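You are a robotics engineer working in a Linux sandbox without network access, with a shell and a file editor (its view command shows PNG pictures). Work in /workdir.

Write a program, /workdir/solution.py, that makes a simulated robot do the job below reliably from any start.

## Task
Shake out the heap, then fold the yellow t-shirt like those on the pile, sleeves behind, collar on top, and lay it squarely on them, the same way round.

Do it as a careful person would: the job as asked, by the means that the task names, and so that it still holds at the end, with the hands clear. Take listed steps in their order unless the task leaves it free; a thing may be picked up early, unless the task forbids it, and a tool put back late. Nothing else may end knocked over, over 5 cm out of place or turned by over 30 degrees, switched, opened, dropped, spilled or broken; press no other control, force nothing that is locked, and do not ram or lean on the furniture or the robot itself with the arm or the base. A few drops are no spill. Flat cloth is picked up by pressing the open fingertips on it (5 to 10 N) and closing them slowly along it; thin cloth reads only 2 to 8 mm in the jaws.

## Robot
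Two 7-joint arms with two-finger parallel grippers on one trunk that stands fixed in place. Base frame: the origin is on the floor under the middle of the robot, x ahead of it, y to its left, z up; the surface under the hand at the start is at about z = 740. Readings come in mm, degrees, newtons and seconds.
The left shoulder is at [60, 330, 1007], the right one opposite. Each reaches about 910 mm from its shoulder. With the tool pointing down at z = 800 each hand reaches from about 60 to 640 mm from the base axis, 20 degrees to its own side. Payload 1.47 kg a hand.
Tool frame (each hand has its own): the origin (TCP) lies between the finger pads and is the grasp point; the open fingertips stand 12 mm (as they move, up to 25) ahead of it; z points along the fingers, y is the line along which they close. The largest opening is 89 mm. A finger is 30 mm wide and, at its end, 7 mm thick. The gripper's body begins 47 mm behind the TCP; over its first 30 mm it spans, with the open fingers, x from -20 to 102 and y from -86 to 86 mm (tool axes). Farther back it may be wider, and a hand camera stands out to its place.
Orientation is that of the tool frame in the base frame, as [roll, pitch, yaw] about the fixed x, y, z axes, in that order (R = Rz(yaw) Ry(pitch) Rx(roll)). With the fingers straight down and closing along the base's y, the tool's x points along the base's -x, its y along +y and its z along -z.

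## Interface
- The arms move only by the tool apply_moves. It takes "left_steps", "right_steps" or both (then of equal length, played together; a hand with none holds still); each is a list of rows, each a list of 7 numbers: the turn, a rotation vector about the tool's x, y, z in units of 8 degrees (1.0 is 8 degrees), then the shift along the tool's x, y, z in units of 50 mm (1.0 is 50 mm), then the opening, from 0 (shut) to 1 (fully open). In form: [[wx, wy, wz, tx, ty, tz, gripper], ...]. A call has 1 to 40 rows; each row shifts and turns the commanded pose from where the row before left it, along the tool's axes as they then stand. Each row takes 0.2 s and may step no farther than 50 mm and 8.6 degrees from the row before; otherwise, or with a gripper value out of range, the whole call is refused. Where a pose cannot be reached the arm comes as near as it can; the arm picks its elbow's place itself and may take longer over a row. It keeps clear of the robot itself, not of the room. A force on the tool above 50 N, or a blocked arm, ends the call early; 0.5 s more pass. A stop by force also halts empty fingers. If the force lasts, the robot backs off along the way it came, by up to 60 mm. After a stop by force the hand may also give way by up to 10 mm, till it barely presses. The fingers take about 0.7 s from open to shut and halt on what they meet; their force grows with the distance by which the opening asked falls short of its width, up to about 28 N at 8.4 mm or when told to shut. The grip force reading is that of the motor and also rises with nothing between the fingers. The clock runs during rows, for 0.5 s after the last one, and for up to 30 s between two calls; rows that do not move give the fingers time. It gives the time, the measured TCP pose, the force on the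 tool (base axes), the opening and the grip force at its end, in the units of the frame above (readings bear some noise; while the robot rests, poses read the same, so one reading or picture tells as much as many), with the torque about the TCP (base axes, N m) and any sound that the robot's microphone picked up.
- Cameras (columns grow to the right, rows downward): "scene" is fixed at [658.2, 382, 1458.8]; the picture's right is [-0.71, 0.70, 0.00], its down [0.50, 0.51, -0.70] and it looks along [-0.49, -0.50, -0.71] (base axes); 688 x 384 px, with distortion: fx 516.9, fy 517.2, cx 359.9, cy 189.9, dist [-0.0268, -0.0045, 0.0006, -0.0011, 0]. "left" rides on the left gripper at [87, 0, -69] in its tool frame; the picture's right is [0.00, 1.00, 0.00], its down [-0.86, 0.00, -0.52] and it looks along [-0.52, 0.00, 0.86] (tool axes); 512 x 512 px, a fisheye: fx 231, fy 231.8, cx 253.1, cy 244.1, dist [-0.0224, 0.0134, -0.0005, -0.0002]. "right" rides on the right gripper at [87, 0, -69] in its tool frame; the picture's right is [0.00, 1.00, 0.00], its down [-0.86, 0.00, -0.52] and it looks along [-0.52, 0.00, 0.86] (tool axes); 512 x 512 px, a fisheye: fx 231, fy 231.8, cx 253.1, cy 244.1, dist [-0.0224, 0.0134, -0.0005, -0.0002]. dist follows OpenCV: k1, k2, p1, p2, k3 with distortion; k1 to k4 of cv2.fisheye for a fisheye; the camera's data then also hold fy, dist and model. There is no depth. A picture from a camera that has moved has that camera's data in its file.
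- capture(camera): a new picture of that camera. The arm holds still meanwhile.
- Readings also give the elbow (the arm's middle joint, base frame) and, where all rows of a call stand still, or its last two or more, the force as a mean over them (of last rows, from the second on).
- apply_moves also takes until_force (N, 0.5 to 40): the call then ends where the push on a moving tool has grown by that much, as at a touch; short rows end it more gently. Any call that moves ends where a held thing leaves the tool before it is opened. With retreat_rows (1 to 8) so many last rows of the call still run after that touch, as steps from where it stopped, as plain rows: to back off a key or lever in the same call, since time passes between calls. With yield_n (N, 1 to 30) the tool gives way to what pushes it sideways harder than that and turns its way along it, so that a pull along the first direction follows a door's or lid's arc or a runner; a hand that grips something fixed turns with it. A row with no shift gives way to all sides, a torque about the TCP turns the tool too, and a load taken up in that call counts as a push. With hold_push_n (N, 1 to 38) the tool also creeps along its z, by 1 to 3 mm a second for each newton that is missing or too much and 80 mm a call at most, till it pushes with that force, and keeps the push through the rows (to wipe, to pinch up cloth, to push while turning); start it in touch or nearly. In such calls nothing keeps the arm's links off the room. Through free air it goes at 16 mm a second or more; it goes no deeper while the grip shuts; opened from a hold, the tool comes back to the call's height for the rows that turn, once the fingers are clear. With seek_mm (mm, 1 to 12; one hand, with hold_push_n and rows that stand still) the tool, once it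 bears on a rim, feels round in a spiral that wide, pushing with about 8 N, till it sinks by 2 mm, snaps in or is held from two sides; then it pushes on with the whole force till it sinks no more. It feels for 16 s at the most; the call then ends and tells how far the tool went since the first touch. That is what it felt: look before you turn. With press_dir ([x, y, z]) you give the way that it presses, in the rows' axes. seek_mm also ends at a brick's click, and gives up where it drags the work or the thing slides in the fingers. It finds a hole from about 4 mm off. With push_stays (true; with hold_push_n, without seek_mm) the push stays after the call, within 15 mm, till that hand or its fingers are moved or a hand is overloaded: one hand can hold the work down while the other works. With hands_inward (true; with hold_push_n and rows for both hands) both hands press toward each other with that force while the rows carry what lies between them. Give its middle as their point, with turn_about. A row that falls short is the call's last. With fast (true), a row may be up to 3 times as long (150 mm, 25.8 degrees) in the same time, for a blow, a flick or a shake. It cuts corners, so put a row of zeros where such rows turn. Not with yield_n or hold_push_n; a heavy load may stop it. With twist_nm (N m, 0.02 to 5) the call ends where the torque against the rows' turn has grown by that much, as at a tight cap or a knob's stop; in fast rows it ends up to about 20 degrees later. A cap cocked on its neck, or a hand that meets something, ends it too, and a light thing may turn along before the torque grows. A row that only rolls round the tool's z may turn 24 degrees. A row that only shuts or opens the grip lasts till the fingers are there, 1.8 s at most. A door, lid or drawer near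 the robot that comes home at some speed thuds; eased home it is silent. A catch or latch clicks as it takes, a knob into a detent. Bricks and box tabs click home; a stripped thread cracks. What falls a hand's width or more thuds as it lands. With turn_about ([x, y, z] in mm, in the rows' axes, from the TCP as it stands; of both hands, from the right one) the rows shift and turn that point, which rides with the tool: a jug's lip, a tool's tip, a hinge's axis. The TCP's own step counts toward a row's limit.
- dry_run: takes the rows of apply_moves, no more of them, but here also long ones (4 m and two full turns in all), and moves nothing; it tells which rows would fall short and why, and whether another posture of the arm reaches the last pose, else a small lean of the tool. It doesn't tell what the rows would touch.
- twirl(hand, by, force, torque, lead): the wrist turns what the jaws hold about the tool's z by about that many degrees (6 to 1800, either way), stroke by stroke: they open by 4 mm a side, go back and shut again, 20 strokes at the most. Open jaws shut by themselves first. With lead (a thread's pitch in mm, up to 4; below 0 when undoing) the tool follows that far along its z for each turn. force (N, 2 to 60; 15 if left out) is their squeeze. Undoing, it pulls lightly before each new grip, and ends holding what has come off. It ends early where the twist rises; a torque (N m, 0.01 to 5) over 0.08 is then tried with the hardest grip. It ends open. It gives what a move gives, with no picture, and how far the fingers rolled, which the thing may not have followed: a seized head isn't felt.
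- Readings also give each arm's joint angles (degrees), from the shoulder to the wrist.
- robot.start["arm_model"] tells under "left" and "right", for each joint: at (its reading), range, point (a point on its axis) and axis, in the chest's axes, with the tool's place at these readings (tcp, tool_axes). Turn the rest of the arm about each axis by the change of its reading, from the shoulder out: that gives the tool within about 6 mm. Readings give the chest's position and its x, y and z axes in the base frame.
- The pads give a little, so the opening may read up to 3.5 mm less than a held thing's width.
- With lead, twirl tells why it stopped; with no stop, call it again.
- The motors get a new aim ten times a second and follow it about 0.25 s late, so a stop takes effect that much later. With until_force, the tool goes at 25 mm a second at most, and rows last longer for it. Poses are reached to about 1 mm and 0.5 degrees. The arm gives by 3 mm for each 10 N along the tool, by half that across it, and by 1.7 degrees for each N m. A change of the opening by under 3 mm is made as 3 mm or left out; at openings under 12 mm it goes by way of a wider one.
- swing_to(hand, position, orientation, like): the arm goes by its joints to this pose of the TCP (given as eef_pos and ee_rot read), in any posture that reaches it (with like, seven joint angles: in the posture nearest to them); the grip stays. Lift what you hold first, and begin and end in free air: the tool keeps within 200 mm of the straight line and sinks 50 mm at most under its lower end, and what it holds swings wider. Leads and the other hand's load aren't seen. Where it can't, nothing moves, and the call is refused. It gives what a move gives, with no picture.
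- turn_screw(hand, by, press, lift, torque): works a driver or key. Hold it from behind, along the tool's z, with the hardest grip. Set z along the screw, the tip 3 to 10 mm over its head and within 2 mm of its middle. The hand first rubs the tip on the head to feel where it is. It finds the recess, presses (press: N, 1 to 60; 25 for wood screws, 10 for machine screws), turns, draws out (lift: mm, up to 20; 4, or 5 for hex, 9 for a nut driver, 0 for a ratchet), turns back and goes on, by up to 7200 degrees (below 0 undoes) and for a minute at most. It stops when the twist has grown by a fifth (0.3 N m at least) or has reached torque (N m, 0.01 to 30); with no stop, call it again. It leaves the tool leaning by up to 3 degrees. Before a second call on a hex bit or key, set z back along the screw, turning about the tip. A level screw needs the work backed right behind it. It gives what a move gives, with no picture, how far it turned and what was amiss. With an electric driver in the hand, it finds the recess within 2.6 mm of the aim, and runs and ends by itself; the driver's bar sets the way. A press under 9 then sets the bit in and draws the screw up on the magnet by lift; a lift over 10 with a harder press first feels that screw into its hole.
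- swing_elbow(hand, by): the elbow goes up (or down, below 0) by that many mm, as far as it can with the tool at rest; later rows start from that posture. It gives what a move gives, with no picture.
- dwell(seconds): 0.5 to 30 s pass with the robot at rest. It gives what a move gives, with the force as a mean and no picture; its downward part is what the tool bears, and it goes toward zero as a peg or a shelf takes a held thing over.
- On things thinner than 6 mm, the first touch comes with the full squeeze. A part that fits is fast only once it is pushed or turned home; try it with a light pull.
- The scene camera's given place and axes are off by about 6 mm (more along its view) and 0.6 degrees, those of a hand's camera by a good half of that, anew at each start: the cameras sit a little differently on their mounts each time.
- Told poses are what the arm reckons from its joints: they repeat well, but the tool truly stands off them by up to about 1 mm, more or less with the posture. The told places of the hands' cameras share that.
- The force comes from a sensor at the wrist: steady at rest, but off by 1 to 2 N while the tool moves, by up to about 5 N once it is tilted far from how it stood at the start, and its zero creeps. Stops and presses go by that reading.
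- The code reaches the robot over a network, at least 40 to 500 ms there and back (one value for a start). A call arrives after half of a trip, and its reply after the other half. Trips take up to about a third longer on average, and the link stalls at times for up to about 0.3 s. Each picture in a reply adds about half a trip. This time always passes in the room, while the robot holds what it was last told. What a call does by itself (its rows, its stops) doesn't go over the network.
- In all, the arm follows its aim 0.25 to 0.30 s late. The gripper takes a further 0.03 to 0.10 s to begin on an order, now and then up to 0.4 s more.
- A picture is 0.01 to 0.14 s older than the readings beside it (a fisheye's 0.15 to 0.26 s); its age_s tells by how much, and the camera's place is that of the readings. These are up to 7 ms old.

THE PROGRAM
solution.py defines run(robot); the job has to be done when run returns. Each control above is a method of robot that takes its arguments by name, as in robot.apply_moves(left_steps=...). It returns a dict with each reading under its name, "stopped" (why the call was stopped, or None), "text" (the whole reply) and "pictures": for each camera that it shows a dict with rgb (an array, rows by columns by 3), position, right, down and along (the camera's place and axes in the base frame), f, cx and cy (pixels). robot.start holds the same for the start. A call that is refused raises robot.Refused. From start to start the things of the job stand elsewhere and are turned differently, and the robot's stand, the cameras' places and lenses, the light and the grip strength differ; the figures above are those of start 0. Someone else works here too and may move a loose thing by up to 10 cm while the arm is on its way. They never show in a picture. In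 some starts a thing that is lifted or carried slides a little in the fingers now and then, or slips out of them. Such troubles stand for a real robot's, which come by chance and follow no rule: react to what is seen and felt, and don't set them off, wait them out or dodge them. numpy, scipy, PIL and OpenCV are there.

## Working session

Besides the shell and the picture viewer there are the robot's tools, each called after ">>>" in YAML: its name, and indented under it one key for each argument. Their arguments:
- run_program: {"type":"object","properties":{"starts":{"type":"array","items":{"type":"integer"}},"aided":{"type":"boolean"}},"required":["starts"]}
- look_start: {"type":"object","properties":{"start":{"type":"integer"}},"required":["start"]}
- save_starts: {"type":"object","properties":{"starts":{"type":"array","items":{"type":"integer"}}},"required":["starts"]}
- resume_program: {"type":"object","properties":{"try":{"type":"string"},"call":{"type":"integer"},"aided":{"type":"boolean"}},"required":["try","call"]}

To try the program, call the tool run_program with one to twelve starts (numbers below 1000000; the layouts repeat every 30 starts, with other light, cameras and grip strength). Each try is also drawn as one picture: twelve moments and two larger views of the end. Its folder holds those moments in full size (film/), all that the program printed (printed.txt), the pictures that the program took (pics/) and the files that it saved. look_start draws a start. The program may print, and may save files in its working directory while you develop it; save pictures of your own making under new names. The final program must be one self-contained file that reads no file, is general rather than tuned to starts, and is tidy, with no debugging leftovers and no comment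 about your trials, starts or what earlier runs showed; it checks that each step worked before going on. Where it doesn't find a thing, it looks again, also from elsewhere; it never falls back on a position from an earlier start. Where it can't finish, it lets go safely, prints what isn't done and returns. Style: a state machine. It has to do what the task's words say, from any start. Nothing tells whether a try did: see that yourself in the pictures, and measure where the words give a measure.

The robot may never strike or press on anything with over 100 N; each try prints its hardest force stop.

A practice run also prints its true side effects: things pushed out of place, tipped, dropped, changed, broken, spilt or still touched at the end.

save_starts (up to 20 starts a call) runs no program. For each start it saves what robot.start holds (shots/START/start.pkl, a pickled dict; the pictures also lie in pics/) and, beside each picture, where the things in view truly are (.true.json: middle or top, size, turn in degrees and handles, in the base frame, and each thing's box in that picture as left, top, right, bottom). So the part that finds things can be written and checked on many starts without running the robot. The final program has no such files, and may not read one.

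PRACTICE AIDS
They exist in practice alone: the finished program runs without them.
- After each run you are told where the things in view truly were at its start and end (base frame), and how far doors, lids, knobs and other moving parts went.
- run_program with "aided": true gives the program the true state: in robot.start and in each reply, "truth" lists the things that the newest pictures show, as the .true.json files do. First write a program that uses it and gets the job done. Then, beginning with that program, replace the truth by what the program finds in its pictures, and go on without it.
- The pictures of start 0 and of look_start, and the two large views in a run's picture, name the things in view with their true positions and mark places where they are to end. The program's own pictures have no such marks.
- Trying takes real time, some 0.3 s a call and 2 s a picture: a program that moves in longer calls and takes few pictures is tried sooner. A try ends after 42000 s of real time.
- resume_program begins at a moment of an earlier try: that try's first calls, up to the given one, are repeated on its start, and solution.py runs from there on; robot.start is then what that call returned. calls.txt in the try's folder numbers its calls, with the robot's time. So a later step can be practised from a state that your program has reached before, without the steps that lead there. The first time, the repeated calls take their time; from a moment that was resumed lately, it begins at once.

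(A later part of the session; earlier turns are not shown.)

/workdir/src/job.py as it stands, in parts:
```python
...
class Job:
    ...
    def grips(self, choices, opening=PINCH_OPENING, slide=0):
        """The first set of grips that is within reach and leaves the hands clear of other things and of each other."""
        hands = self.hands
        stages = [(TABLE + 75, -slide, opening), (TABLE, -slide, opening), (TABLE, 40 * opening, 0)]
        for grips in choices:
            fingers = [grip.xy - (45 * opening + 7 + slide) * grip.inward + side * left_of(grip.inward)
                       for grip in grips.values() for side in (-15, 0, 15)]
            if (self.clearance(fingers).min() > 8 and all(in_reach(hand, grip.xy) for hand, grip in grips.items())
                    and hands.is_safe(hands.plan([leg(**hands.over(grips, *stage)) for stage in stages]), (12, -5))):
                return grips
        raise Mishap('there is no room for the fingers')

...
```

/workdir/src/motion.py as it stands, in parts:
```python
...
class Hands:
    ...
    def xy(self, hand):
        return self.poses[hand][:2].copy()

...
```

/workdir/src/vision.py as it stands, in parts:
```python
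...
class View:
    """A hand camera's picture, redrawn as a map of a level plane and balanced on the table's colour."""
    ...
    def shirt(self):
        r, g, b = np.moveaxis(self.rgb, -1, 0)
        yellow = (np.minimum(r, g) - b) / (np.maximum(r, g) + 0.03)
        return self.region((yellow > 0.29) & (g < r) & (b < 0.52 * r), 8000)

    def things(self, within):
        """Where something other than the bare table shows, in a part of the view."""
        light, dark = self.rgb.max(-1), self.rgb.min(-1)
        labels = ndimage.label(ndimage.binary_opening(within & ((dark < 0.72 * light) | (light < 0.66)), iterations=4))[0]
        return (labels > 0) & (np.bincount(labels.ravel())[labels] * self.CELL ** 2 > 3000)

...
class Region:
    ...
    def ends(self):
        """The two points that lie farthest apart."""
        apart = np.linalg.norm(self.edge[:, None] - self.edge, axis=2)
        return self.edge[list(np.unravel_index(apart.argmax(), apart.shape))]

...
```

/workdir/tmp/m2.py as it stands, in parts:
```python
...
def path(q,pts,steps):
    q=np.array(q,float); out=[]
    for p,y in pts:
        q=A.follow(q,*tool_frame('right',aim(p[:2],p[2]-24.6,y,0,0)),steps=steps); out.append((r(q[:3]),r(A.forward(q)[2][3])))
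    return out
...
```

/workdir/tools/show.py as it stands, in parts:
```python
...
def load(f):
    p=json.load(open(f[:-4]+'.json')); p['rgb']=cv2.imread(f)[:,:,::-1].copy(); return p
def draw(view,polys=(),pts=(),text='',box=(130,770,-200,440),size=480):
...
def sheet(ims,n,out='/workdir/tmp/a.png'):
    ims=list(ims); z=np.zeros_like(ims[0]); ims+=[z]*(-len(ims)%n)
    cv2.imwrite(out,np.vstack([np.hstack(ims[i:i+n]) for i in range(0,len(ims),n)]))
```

```bash
cd /workdir && sed -i 's/for stage in stages\]), (12, -5))/for stage in stages]), (5, -5))/' src/job.py && cat > tmp/t7.py <<'E'
import sys; sys.path.insert(0,'/workdir/tools')
from pics import *
from multiprocessing import Pool
def one(f):
    v=View(load(f)); R=v.shirt(); op=v.seen&(R.distance.values>14); T=v.things(op)
    free=(v.xy[...,0]>200)&(v.xy[...,0]<545)&(v.xy[...,1]>-90)&(v.xy[...,1]<340)
    return f,int((T&free).sum()*4),R.ends().round().tolist()
F=[f for b in ('018','019','020','021') for f in sorted(glob.glob(f'/workdir/runs/{b}_start*/pics/*_left.png')) if '/000_' not in f and abs(json.load(open(f[:-3]+'json'))['position'][0]-476)<8]
with Pool(2) as p: O=p.map(one,F)
print(len(O)); bad=[o for o in O if o[1]>150]
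for o in bad: print(o)
ims=[]
for f,_,e in bad[:12]:
    v=View(load(f)); R=v.shirt(); T=v.things(v.seen&(R.distance.values>14))
    ims.append(np.ascontiguousarray(draw(v,[],[(p,(255,0,0)) for p in v.xy[T][::25]],text=f[14:-9],box=(150,730,-180,400),size=400)))
sheet(ims+[ims[0]*0]*(-len(ims)%4),4,'/workdir/tmp/v.png')
E
python tmp/t7.py
```

```text
473
('/workdir/runs/018_start64/pics/007_left.png', 1652, [[459.0, -31.0], [337.0, 177.0]])
('/workdir/runs/019_start107/pics/007_left.png', 1792, [[457.0, -38.0], [334.0, 170.0]])
('/workdir/runs/019_start107/pics/177_left.png', 180, [[574.0, -70.0], [200.0, 138.0]])
```

View /workdir/tmp/v.png

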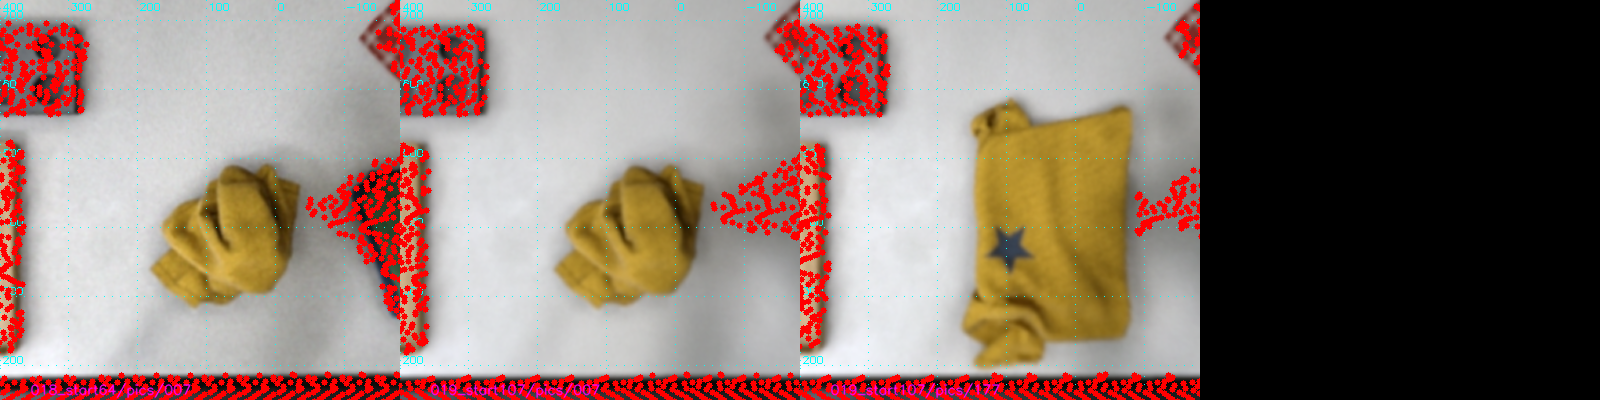

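```bash
cd /workdir && ls && cat tools/build.py && wc -l src/*.py && cat src/vision.py
```

```text
old
pics
runs
shots
solution.py
src
start0
tmp
tools
import re
HEAD='''"""Shakes out a t-shirt, folds it like those on the pile and lays it on them.

The shirt is shaken out by its sleeves and spread from its hem, front up. Both sides are folded behind,
and the strip that is left folds in half as it is lifted onto the pile. The shirt is looked at after
every step, and the next step is chosen by how it lies. Lengths are in mm, angles in degrees.
"""
from collections import namedtuple
from contextlib import suppress

import cv2
import numpy as np
from scipy import ndimage
from scipy.spatial.transform import Rotation
'''
out=HEAD
for name,title in (('vision','Seeing'),('motion','Moving'),('job','The job')):
    s=re.sub(r'^(import|from) .*\n','',open(f'/workdir/src/{name}.py').read(),flags=re.M).strip('\n')
    out+=f'\n\n# ---- {title} ----\n\n'+s+'\n'
open('/workdir/solution.py','w').write(out)
print(len(out.splitlines()),'lines; longest',max(map(len,out.splitlines())))
   79 src/dev.py
  460 src/job.py
  265 src/motion.py
  330 src/vision.py
 1134 total
import cv2
import numpy as np
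from scipy import ndimage

TABLE = 740.0
PILE_TOP = TABLE + 42

# Outline of the flat shirt: u runs across it, v from the collar down to the hem.
NECK, SHOULDER, SLEEVE, CUFF, ARMPIT, HEM = np.array(
    [(51, 0), (133, 45), (255, 112), (204, 193), (164, 183), (161, 420)], float)
HALF_OUTLINE = np.array([(0, 20), (28, 15), NECK, SHOULDER, SLEEVE, CUFF, ARMPIT, HEM])
OUTLINE = np.vstack([HALF_OUTLINE, HALF_OUTLINE[:0:-1] * (-1, 1)])
NECKLINE = np.array([61.0, 75.0])


def unit(v):
    v = np.asarray(v, float)
    return v / max(np.linalg.norm(v), 1e-9)


def heading(v):
    return np.degrees(np.arctan2(v[1], v[0]))


def toward(degrees):
    return np.array([np.cos(np.radians(degrees)), np.sin(np.radians(degrees))])


def left_of(v):
    return np.array([-v[1], v[0]])


def wrapped(degrees):
    return (degrees + 180) % 360 - 180


def along(polygon, spacing):
    """Evenly spaced points round a closed polygon."""
    ring = np.vstack([polygon, polygon[:1]])
    run = np.r_[0, np.cumsum(np.linalg.norm(np.diff(ring, axis=0), axis=1))]
    at = np.arange(0, run[-1], spacing)
    return np.stack([np.interp(at, run, ring[:, k]) for k in (0, 1)], 1)


def sample(grid, index):
    values = ndimage.map_coordinates(grid, index.reshape(-1, 2).T, order=1, mode='nearest')
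    return values.reshape(index.shape[:-1])


class Field:
    """Signed distance in mm to the edge of a region, negative inside it."""

    def __init__(self, mask, origin, cell):
        inside = ndimage.distance_transform_edt(mask)
        outside = ndimage.distance_transform_edt(~mask)
        self.values = np.where(mask, 0.5 - inside, outside - 0.5) * cell
        self.origin, self.cell = np.asarray(origin, float), cell

    def __call__(self, points):
        return sample(self.values, (np.asarray(points, float) - self.origin) / self.cell)


def outline_field():
    origin = np.array([-420, -200])
    mask = np.zeros((840, 840), np.uint8)
    cv2.fillPoly(mask, [np.round(OUTLINE - origin)[:, ::-1].astype(np.int32)], 1)
    return Field(mask > 0, origin, 1.0)


class View:
    """A hand camera's picture, redrawn as a map of a level plane and balanced on the table's colour."""
    ORIGIN = np.array([110.0, -560.0])
    CELL = 2.0
    SHAPE = (350, 530)

    def __init__(self, picture, height=TABLE + 2):
        self.xy = np.moveaxis(np.indices(self.SHAPE), 0, -1) * self.CELL + self.ORIGIN
        rays = np.dstack([self.xy, np.full(self.SHAPE, height)]) - picture['position']
        x, y, z = (rays @ np.asarray(picture[k]) for k in ('right', 'down', 'along'))
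        radius = np.hypot(x, y) + 1e-9
        angle = np.arctan2(radius, z)
        bent = angle * np.polyval(np.r_[picture['dist'][3::-1], 1], angle ** 2)
        column = (picture['cx'] + picture['f'] * bent * x / radius).astype(np.float32)
        row = (picture['cy'] + picture['fy'] * bent * y / radius).astype(np.float32)
        rgb = cv2.GaussianBlur(np.asarray(picture['rgb'], np.float32), (0, 0), 0.6)
        rgb = cv2.remap(rgb, column, row, cv2.INTER_LINEAR)
        self.seen = (angle < 1.1) & (self.xy[..., 0] > 130)
        table = rgb[self.seen & (self.xy[..., 0] > 200) & (self.xy[..., 1] > -490) & (self.xy[..., 1] < 350)]
        low, high = np.percentile(table[:, 2], [65, 92])
        self.rgb = rgb / np.median(table[(table[:, 2] >= low) & (table[:, 2] <= high)], axis=0)

    def region(self, mask, least):
        """The largest patch of the mask, if it covers so many square mm."""
        mask = ndimage.binary_opening(mask & self.seen, iterations=2)
        mask = ndimage.binary_closing(mask, iterations=2)
        labels, count = ndimage.label(mask)
        if not count:
            return None
        mask = ndimage.binary_fill_holes(labels == 1 + np.argmax(np.bincount(labels.ravel())[1:]))
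        return Region(self, mask) if mask.sum() * self.CELL ** 2 >= least else None

    def shirt(self):
        r, g, b = np.moveaxis(self.rgb, -1, 0)
        yellow = (np.minimum(r, g) - b) / (np.maximum(r, g) + 0.03)
        return self.region((yellow > 0.29) & (g < r) & (b < 0.52 * r), 8000)

    def things(self, within):
        """Where something other than the bare table shows, in a part of the view."""
        light, dark = self.rgb.max(-1), self.rgb.min(-1)
        labels = ndimage.label(ndimage.binary_opening(within & ((dark < 0.72 * light) | (light < 0.66)), iterations=4))[0]
        return (labels > 0) & (np.bincount(labels.ravel())[labels] * self.CELL ** 2 > 3000)

    def green(self, least):
        r, g, b = np.moveaxis(self.rgb, -1, 0)
        return self.region((g > 1.2 * r) & (g > 1.15 * b) & (g > 0.12), least)


class Region:
    """A patch of a view."""

    def __init__(self, view, mask):
        self.view, self.mask = view, mask
        self.points = view.xy[mask]
        self.area = len(self.points) * view.CELL ** 2
        self.centre = self.points.mean(0)
        self.distance = Field(mask, view.ORIGIN, view.CELL)
        ring = max(cv2.findContours(mask.astype(np.uint8), cv2.RETR_EXTERNAL, cv2.CHAIN_APPROX_NONE)[0], key=len)
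        self.edge = along(ring[:, 0, ::-1] * view.CELL + view.ORIGIN, 4)

    def near(self, point, radius):
        return self.points[np.linalg.norm(self.points - point, axis=1) < radius]

    def sharpest_corner(self, place, reach):
        """The point of the edge near a place that has the least cloth round it."""
        points = self.edge[np.linalg.norm(self.edge - place, axis=1) < reach]
        cloth = [sum(len(self.near(point, radius)) / radius ** 2 for radius in (16, 32)) for point in points]
        return points[int(np.argmin(cloth))] if cloth else None

    def farthest(self, direction):
        return self.edge[np.argmax(self.edge @ direction)]

    def ends(self):
        """The two points that lie farthest apart."""
        apart = np.linalg.norm(self.edge[:, None] - self.edge, axis=2)
        return self.edge[list(np.unravel_index(apart.argmax(), apart.shape))]

    def inward(self, tip):
        return unit(self.near(tip, 40).mean(0) - tip)

    def rim(self, point, outward, reach=40):
        """Where a line through a point near the edge leaves the patch."""
        points = point + np.arange(reach, -reach, -1)[:, None] * outward
        inside = self.distance(points) < 0
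        return points[np.argmax(inside)] if inside.any() else point

    def corner(self, point, outward, radius=35):
        """The tip near a point that stands out farthest."""
        near = self.near(point, radius)
        if len(near) < 10:
            return None
        lead = near @ outward
        return near[lead > lead.max() - 2].mean(0)

    def straight_edge(self, start, end, outward):
        """The ends of the straight line that the edge follows near a stretch, or None if it isn't straight there."""
        stretch = np.linspace(start, end, 15)
        offsets = np.array([(self.rim(point, outward) - point) @ outward for point in stretch])
        line = np.polyval(np.polyfit(np.arange(15), offsets, 1), np.arange(15))
        if np.abs(offsets - line).max() > 15 or np.abs(line).max() > 30:
            return None
        return (stretch + line[:, None] * outward)[[0, -1]]

    def shows_print(self):
        """Whether the dark print on the shirt's chest is in sight."""
        rgb = self.view.rgb[self.distance.values < -12]
        return np.sum(rgb[:, 2] > 0.9 * rgb[:, 0]) * View.CELL ** 2 > 200


class Layout:
    """The flat shirt's outline, fitted to a patch of which a part may be folded away."""
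    FIELD = outline_field()

    def __init__(self, region, origin, angle):
        self.region = region
        self.place(np.r_[origin, angle])
        for scale in (14, 9, 6, 4):
            for _ in range(4):
                self.refine(scale)
        gaps = self.FIELD(self.local(region.edge))
        self.score = self.merit(gaps, 5).sum() * 4

    @staticmethod
    def merit(gaps, scale):
        return np.exp(-0.5 * (gaps / scale) ** 2) - np.clip((gaps - 2 * scale) / 15, 0, 2)

    @classmethod
    def fit(cls, region):
        cell, found = 6.0, []
        edge = np.zeros((130, 130), np.float32)
        corner = region.centre - 65 * cell
        np.add.at(edge, tuple(np.clip(np.round((region.edge - corner) / cell).astype(int), 0, 129).T), 1)
        grid = (np.moveaxis(np.indices((131, 131)), 0, -1) - 65) * cell
        middle = np.array([0, HEM[1] / 2])
        for angle in range(0, 360, 5):
            axes = np.array([toward(angle), left_of(toward(angle))])
            kernel = cls.merit(cls.FIELD(grid @ axes.T + middle), 8).astype(np.float32)
            score = cv2.filter2D(edge, -1, kernel, borderType=cv2.BORDER_CONSTANT)[35:95, 35:95]
            best = np.array(np.unravel_index(score.argmax(), score.shape)) + 35
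            found.append((score.max(), corner + best * cell - middle @ axes, angle))
        found.sort(key=lambda f: -f[0])
        return max((cls(region, origin, angle) for _, origin, angle in found[:8]), key=lambda f: f.score)

    @classmethod
    def by_hem(cls, region, down):
        """The outline for a shirt whose hem is known to lie on a certain side."""
        to_hem = (region.farthest(down) - region.centre) @ down - 8
        return cls(region, region.centre + (to_hem - HEM[1]) * down, heading(down) - 90)

    def place(self, pose):
        self.pose, self.origin = pose, pose[:2]
        self.across = toward(pose[2])
        self.down = left_of(self.across)

    def world(self, uv):
        return self.origin + np.asarray(uv, float) @ np.array([self.across, self.down])

    def local(self, xy):
        return (np.asarray(xy, float) - self.origin) @ np.array([self.across, self.down]).T

    def refine(self, scale):
        uv = self.local(self.region.edge)
        gap = self.FIELD(uv)
        slope = np.stack([self.FIELD(uv + d) - self.FIELD(uv - d) for d in 2 * np.eye(2)], 1) / 4
        normal = slope @ np.array([self.across, self.down])
        arm = self.region.edge - self.origin
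        rate = np.c_[normal, np.radians(arm[:, 0] * normal[:, 1] - arm[:, 1] * normal[:, 0])]
        weighted = rate.T / (1 + (gap / scale) ** 2) ** 2
        self.place(self.pose + np.linalg.solve(weighted @ rate + 0.5 * np.eye(3), weighted @ gap))

    def match(self, side, start, end, tolerance=9):
        """The share of the outline between two of its corners, on one side, that the patch follows."""
        points = (start + np.linspace(0.04, 0.96, 24)[:, None] * (end - start)) * (side, 1)
        return np.mean(np.abs(self.region.distance(self.world(points))) < tolerance)

    def hem(self):
        """The hem's two corners, if it lies straight and open."""
        region = self.region
        corners = [region.corner(self.world(HEM * (side, 1)), side * self.across + self.down, 70) for side in (1, -1)]
        if any(corner is None for corner in corners) or not 275 < np.linalg.norm(corners[0] - corners[1]) < 350:
            return None
        down = left_of(unit(corners[0] - corners[1]))
        hem, sides = np.linspace(*corners, 20), np.linspace(corners, corners - 100 * down, 8)
        return corners if np.abs(region.distance(hem)).max() < 31 and np.abs(region.distance(sides)).max() < 35 else None

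    def collar(self):
        """The point midway between the two peaks beside the neck."""
        across, shifts = np.arange(-100, 101, 2.0), np.arange(-24, 25)
        top = [self.local(self.region.rim(self.world((u, 20)), -self.down, 70))[1] for u in across]
        top = ndimage.gaussian_filter1d(top, 1.5)
        peaks = sum(weight * np.interp(shifts + side * NECK[0] + beside, across, top)
                    for side in (1, -1) for beside, weight in ((-22, 1), (0, -2), (22, 1)))
        shift = shifts[peaks.argmax()]
        return self.world((shift, np.interp([shift - NECK[0], shift + NECK[0]], across, top).mean()))

    def is_full_length(self):
        """Whether the hem lies as far from the collar as it does when it isn't rolled up."""
        return np.linalg.norm(self.collar() - np.mean(self.hem(), axis=0)) > HEM[1] - 20

    def shows_front(self):
        """Whether the print or the front's deep neckline is in sight."""
        return self.region.shows_print() or max(self.neckline(side) for side in (1, -1)) > 0.008

    def neckline(self, side):
        """How much darker the cloth is along one half of the front's neckline than beside it."""
        view = self.region.view
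        light = np.log(view.rgb[..., :2].sum(-1) + 0.02)
        angles = np.radians(np.linspace(-5, 65, 24))
        normals = np.c_[side * np.sin(angles), np.cos(angles)]
        arcs = normals * NECKLINE + np.moveaxis(np.mgrid[-10:11:2, -8:15:2], 0, -1).reshape(-1, 1, 2)
        inner, seam, outer = (sample(light, (self.world(arcs + off * normals) - view.ORIGIN) / view.CELL)
                              for off in (-5, 0, 5))
        return np.percentile(np.minimum(inner, outer) - seam, 30, axis=1).max()

    def sleeve_tips(self):
        """The tips of both sleeves, if one sleeve lies open enough to tell where they are."""
        if self.score < 400 or all(min(self.match(side, SHOULDER, SLEEVE), self.match(side, SLEEVE, CUFF)) <= 0.6
                                   for side in (1, -1)):
            return None
        tips = [self.region.sharpest_corner(self.world(SLEEVE * (side, 1)), 75) for side in (1, -1)]
        return None if any(tip is None for tip in tips) else tips


class Stack:
    """The rectangle round a folded garment; 'ahead' points to its collar."""

    def __init__(self, region, ahead=None):
        centre, size, angle = cv2.minAreaRect(region.points.astype(np.float32))
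        axis = toward(angle if size[0] > size[1] else angle + 90)
        if ahead is not None:
            axis = max((toward(angle + 90 * k) for k in range(4)), key=lambda a: a @ ahead)
        self.region, self.centre, self.ahead = region, np.array(centre), axis
        self.square_up()
        if ahead is None and self.notch(-1) > self.notch(1):
            self.ahead = -self.ahead

    def local(self, xy):
        return (xy - self.centre) @ np.array([self.ahead, left_of(self.ahead)]).T

    def world(self, ahead, left):
        return self.centre + ahead * self.ahead + left * left_of(self.ahead)

    def covers(self, xy, margin=0):
        return np.all(np.abs(self.local(xy)) < (self.length / 2 + margin, self.width / 2 + margin), axis=-1)

    def square_up(self):
        """Takes the turn from the two long sides and the size from the patch's extent."""
        edge = self.local(self.region.edge)
        sides = [edge[(np.abs(edge[:, 0]) < 70) & (edge[:, 1] * s > 0)] for s in (1, -1)]
        if min(map(len, sides)) > 10:
            slope = np.mean([np.polyfit(side[:, 0], side[:, 1], 1)[0] for side in sides])
            self.ahead = unit(self.ahead + slope * left_of(self.ahead))
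        low, high = np.percentile(self.local(self.region.edge), [3, 97], axis=0)
        self.centre = self.world(*(low + high) / 2)
        self.length, self.width = high - low + View.CELL
        self.fill = self.region.area / (self.length * self.width)

    def notch(self, end):
        """How much deeper the middle of one end lies than its flanks."""
        depth = [self.region.distance(self.world(end * (self.length / 2 + 5), left)) for left in (-55, 0, 55)]
        return depth[1] - (depth[0] + depth[2]) / 2
```

```bash
cd /workdir && cat src/motion.py
```

```text
from collections import namedtuple
import numpy as np
from scipy.spatial.transform import Rotation
from vision import *

HANDS = ('left', 'right')
SHOULDERS = {'left': np.array([60.0, 330, 1007]), 'right': np.array([60.0, -330, 1007])}
RESTS = {'left': (390, 110, 1135), 'right': (420, -200, 1100)}
POSTURES = {'left': (33, -19, 0, 106, 0, 93, 33), 'right': (1, -18, 15, 109, 5, 89, 15)}  # joint angles at rest
YAWS = {'left': 180, 'right': -180}   # at rest; at yaw 0 a hand's camera is on the robot's side
ASIDE = {'left': 390, 'right': -300}  # y at which a hand is out of the other one's way
WALL = -515                           # y of the wall on the right
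FINGERTIP = 24.6                      # ahead of the TCP, with the fingers nearly shut
PINCH_OPENING = 0.36
EMPTY_GAP = 0.55                      # fingers closer than this hold no cloth
ROW_TIME = 0.2
LEAST_ROOM = (-8, -5)                 # between the arms and to the wall; their model is stouter than they are

Grip = namedtuple('Grip', 'xy yaw inward lean', defaults=[np.zeros(2), 0])


class Mishap(Exception):
    """A step did not work, so the shirt has to be looked at afresh."""


def aim(xy=None, z=None, yaw=None, lean=None, grip=None):
    """A hand's pose: fingertip place, yaw, lean of the fingers (a level vector, degrees) and opening.

    What is left out stays as it is."""
    parts = [(xy, 2), (z, 1), (yaw, 1), (lean, 2), (grip, 1)]
    return np.concatenate([np.full(size, np.nan if part is None else part, float) for part, size in parts])


def rest(hand, y=None):
    """A hand's pose for looking down on the table, or the like pose farther to one side."""
    x, resting, z = RESTS[hand]
    return aim((x, resting if y is None else y), z, YAWS[hand], 0, PINCH_OPENING)


def leg(left=None, right=None, speed=500, rows=1):
    """A straight stretch of a path, in at least so many rows and at so many mm a second at most."""
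    return {'left': left, 'right': right, 'speed': speed, 'rows': rows}


def tool_frame(hand, pose):
    """TCP and tool axes for a pose. The fingers lean as far as it takes to keep the arm
    from being stretched out or folded up, and its elbow from swinging out behind."""
    reach = pose[:3] - SHOULDERS[hand]
    outward = unit(reach[:2])
    leans = pose[4:6] + np.array(sorted(np.arange(-70, 80, 0.5), key=abs))[:, None] * outward
    tilts = Rotation.from_rotvec(np.c_[leans[:, 1], -leans[:, 0], np.zeros(len(leans))], degrees=True)
    fingers = tilts.apply([0, 0, -1])
    knuckle = reach - (247 + FINGERTIP) * fingers
    crosswise = knuckle - np.sum(knuckle * fingers, axis=1, keepdims=True) * fingers
    wrist = knuckle - 76 * crosswise / np.maximum(np.linalg.norm(crosswise, axis=1, keepdims=True), 1)
    span = np.linalg.norm(wrist, axis=1)
    forearm = np.linalg.norm(wrist - np.r_[-85 * outward, 285], axis=1)
    excess = np.abs(span - np.clip(span, 172, 625)) + np.maximum(351 - forearm, 0)
    axes = (tilts[int(np.argmin(excess))] * Rotation.from_euler('z', pose[3], degrees=True)).as_matrix() * (-1, 1, -1)
    return pose[:3] - FINGERTIP * axes[:, 2], axes


class Arm:
    """Kinematics of one arm, and its bulk as a set of balls."""
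    HAND_BALLS = np.array([(0, 0, 5, 20), (0, 25, -35, 24), (0, -25, -35, 24), (0, 22, -85, 38), (0, -22, -85, 38),
                           (0, 18, -130, 40), (0, -18, -130, 40), (0, 0, -185, 45), (0, 0, -247, 48),
                           (87, 0, -72, 26), (50, 0, -95, 20)], float)

    def __init__(self, model, chest):
        self.zero = np.array(model['at'])
        self.points, self.tcp = np.array(model['point']) + chest, np.array(model['tcp']) + chest
        self.axes = np.array([unit(axis) for axis in model['axis']])
        self.tool = Rotation.from_matrix(np.array(model['tool_axes']).T).as_matrix()

    def forward(self, angles):
        turns = Rotation.from_rotvec(self.axes * (angles - self.zero)[:, None], degrees=True).as_matrix()
        turn, shift, points, axes = np.eye(3), np.zeros(3), [], []
        for point, axis, joint in zip(self.points, self.axes, turns):
            points.append(turn @ point + shift)
            axes.append(turn @ axis)
            shift = shift + turn @ (point - joint @ point)
            turn = turn @ joint
        return turn @ self.tcp + shift, turn @ self.tool, np.array(points), np.array(axes)

    def follow(self, angles, tcp, tool):
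        """The joint angles after moving the tool straight to a pose by the least joint motion."""
        angles = np.array(angles, float)
        steps = 1 + int(np.linalg.norm(tcp - self.forward(angles)[0]) / 12)
        for remaining in [*range(steps, 0, -1), 1]:
            at, turned, points, axes = self.forward(angles)
            rates = np.vstack([np.cross(axes, at - points).T / 1000, axes.T])
            error = np.r_[(tcp - at) / 1000, Rotation.from_matrix(tool @ turned.T).as_rotvec()] / remaining
            angles += np.degrees(rates.T @ np.linalg.solve(rates @ rates.T + 1e-4 * np.eye(6), error))
        return angles

    def balls(self, angles):
        tcp, tool, points, axes = self.forward(angles)
        hand = np.c_[tcp + self.HAND_BALLS[:, :3] @ tool.T, self.HAND_BALLS[:, 3]]
        back = axes[4] * np.sign(axes[4] @ (points[3] - points[4]))
        forearm = np.c_[points[4] + np.arange(0, 350, 55)[:, None] * back, np.full(7, 50)]
        return np.vstack([hand, forearm, np.r_[points[3], 75]])


class Hands:
    """Moves both hands along paths, keeping track of their poses and of what they hold."""

    def __init__(self, robot):
        self.robot, self.reading = robot, robot.start
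        chest = np.array(robot.start.get('chest position', (0, 0, 1007)))
        self.arms = {hand: Arm(robot.start['arm_model'][hand], chest) for hand in HANDS}
        self.poses = {hand: aim(0, 0, YAWS[hand], 0, 1) for hand in HANDS}
        self.frames, self.holding = {}, set()
        self.camera_errors = {hand: np.zeros(3) for hand in HANDS}
        for hand in HANDS:
            self.resync(hand)

    def xy(self, hand):
        return self.poses[hand][:2].copy()

    def height(self, hand):
        return self.poses[hand][2]

    def yaw(self, hand):
        return self.poses[hand][3]

    def span(self):
        return np.linalg.norm(self.xy('left') - self.xy('right'))

    def gap(self, hand):
        return self.reading[hand + '_finger_gap']

    def joints(self, hand):
        return np.array(self.reading[hand + '_joint angles'], float)

    def measured(self, hand):
        axes = Rotation.from_euler('xyz', self.reading[hand + '_ee_rot'], degrees=True).as_matrix()
        return np.array(self.reading[hand + '_eef_pos'], float), axes

    def resync(self, hand):
        """Takes the hand's pose from the readings."""
        tcp, axes = self.frames[hand] = self.measured(hand)
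        lean = unit(axes[:2, 2]) * np.degrees(np.arccos(np.clip(-axes[2, 2], -1, 1)))
        upright = Rotation.from_rotvec([-lean[1], lean[0], 0], degrees=True).as_matrix() @ axes
        yaw = self.yaw(hand) + wrapped(heading(-upright[:, 0]) - self.yaw(hand))
        self.poses[hand][:6] = np.r_[tcp + FINGERTIP * axes[:, 2], yaw, lean]

    def swing(self, hand, pose, like):
        tcp, axes = tool_frame(hand, pose)
        self.reading = self.robot.swing_to(hand=hand, position=tcp.tolist(), like=like.tolist(),
                                           orientation=Rotation.from_matrix(axes).as_euler('xyz', True).tolist())
        self.poses[hand] = pose
        self.resync(hand)

    def settle(self, hand):
        """Swings an empty hand to its rest and to the rest's posture, from which the elbow drifts with use."""
        pose = np.r_[rest(hand)[:6], self.poses[hand][6]]
        like = self.arms[hand].follow(POSTURES[hand], *tool_frame(hand, pose))
        if np.abs(like - self.joints(hand)).max() > 10 or np.linalg.norm(pose[:3] - self.poses[hand][:3]) > 10:
            self.swing(hand, pose, like)

    def plan(self, legs):
        """Splits legs into rows: for each moving hand, a list of poses with their tool frames."""
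        movers = [hand for hand in HANDS if any(stretch[hand] is not None for stretch in legs)]
        path = {hand: [(self.poses[hand], *self.frames[hand])] for hand in movers}
        for stretch in legs:
            starts = {hand: path[hand][-1][0] for hand in movers}
            shifts = {hand: np.zeros(7) if stretch[hand] is None else np.nan_to_num(stretch[hand] - starts[hand])
                      for hand in movers}
            longest = max(np.linalg.norm(shift[:3]) for shift in shifts.values())
            rows = max(stretch['rows'], int(np.ceil(longest / (stretch['speed'] * ROW_TIME) - 0.01)))
            for rows in range(rows, rows + 30):
                added = {hand: [(pose, *tool_frame(hand, pose)) for pose in
                                starts[hand] + np.arange(1, rows + 1)[:, None] / rows * shifts[hand]]
                         for hand in movers}
                steps = np.vstack([self.steps(path[hand][-1:] + added[hand]) for hand in movers])
                if self.size(steps) < 2.9 and all(abs(shift[3]) < 24 * rows for shift in shifts.values()):
                    break
            for hand in movers:
                path[hand] += added[hand]
        return path

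    @staticmethod
    def steps(path):
        return np.array([np.r_[Rotation.from_matrix(axes.T @ turned).as_rotvec(degrees=True) / 8,
                               axes.T @ (to - at) / 50, np.clip(pose[6], 0, 1)]
                         for (_, at, axes), (pose, to, turned) in zip(path, path[1:])])

    @staticmethod
    def size(steps):
        """The longest row, as a multiple of what a plain row may be."""
        return max(np.linalg.norm(steps[:, :3], axis=1).max() / 1.07, np.linalg.norm(steps[:, 3:6], axis=1).max())

    def room(self, path):
        """The room between the arms and to the wall, now and after each row of a path."""
        angles, room = {hand: self.joints(hand) for hand in HANDS}, []
        for row in range(len(next(iter(path.values())))):
            for hand in path:
                angles[hand] = self.arms[hand].follow(angles[hand], *path[hand][row][1:])
            left, right = (self.arms[hand].balls(angles[hand]) for hand in HANDS)
            apart = np.linalg.norm(left[:, None, :3] - right[:, :3], axis=2) - left[:, None, 3] - right[:, 3]
            room.append((apart.min(), min(np.min(right[:, 1] - right[:, 3]), right[-1, 1] - 100) - WALL))
        return np.array(room)

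    def is_safe(self, path, least=LEAST_ROOM):
        """Whether a path leaves enough room, or at least as much as there is now."""
        room = self.room(path)
        return bool(np.all(room >= np.minimum(room[0] - 3, least)))

    def move(self, *legs, **options):
        """Runs a path. Raises a Mishap if it is unsafe or ends early, or if the cloth slips out."""
        path = self.plan(legs)
        if not self.is_safe(path):
            raise Mishap('the arms have no room for a move')
        steps = {hand: self.steps(path[hand]) for hand in path}
        count = len(next(iter(steps.values())))
        for first in range(0, count, 40):
            rows = {hand + '_steps': steps[hand][first:first + 40] for hand in steps}
            fast = {'fast': True} if self.size(np.vstack(list(rows.values()))) > 0.999 else {}
            self.reading = self.robot.apply_moves(**{k: v.tolist() for k, v in rows.items()}, **fast, **options)
            strayed = False
            for hand in path:
                pose, *self.frames[hand] = path[hand][min(first + 40, count)]
                self.poses[hand] = pose.copy()
                if options or np.linalg.norm(self.measured(hand)[0] - self.frames[hand][0]) > 12:
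                    strayed = not options
                    self.resync(hand)
            self.holding -= {hand for hand in path if self.poses[hand][6] > 0.05}
            slipped = {hand for hand in self.holding if self.gap(hand) < EMPTY_GAP}
            self.holding -= slipped
            if slipped:
                raise Mishap('the cloth slipped out of a hand')
            if strayed:
                raise Mishap('a move ended early')

    @staticmethod
    def over(grips, height, inset=0, opening=PINCH_OPENING):
        """Poses in which the lowest corner of each hand's fingertips is at a height, over its grip."""
        poses = {hand: aim(grip.xy + inset * grip.inward, height, grip.yaw, grip.lean, opening)
                 for hand, grip in grips.items()}
        for hand, pose in poses.items():
            pose[2] += np.abs(tool_frame(hand, pose)[1][2, :2]) @ (15, 45 * opening + 7)
            pose[2] -= np.interp(opening, (0.4, 1), (0, 10))
        return poses

    def pinch(self, grips, floor=TABLE, opening=PINCH_OPENING, slide=0, pressing=3, closing=5):
        """Presses the fingertips on the cloth and closes them along it, each for so many rows.

        The finger on a grip's inward side stays and the other gathers the cloth to it. A hand that
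        comes up empty tries again, deeper in and pressing harder."""
        for deeper, height, push in ((0, 75, 7), (5, 25, 10), (10, 25, 10)):
            stages = [(height, slide, 500), (18, slide, 200), (6, slide, 60)] + [(6, 0, 500)] * bool(slide)
            self.move(*[leg(**self.over(grips, floor + lift, deeper - short, opening), speed=speed)
                        for lift, short, speed in stages])
            closed = {hand: aim(grip.xy + (deeper + 40 * opening) * grip.inward, grip=0) for hand, grip in grips.items()}
            self.move(leg(**{hand: aim() for hand in grips}, rows=pressing), leg(**closed, rows=closing), hold_push_n=push)
            self.holding |= {hand for hand in grips if self.gap(hand) >= EMPTY_GAP}
            grips = {hand: grip for hand, grip in grips.items() if hand not in self.holding}
            if not grips:
                return
        self.move(leg(**{hand: aim(grip=opening) for hand in HANDS}, rows=2))
        raise Mishap('a pinch took no cloth')

    def picture(self, hand):
        picture = self.robot.capture(camera=hand)['pictures'][hand]
        return dict(picture, position=picture['position'] - self.camera_errors[hand])
```

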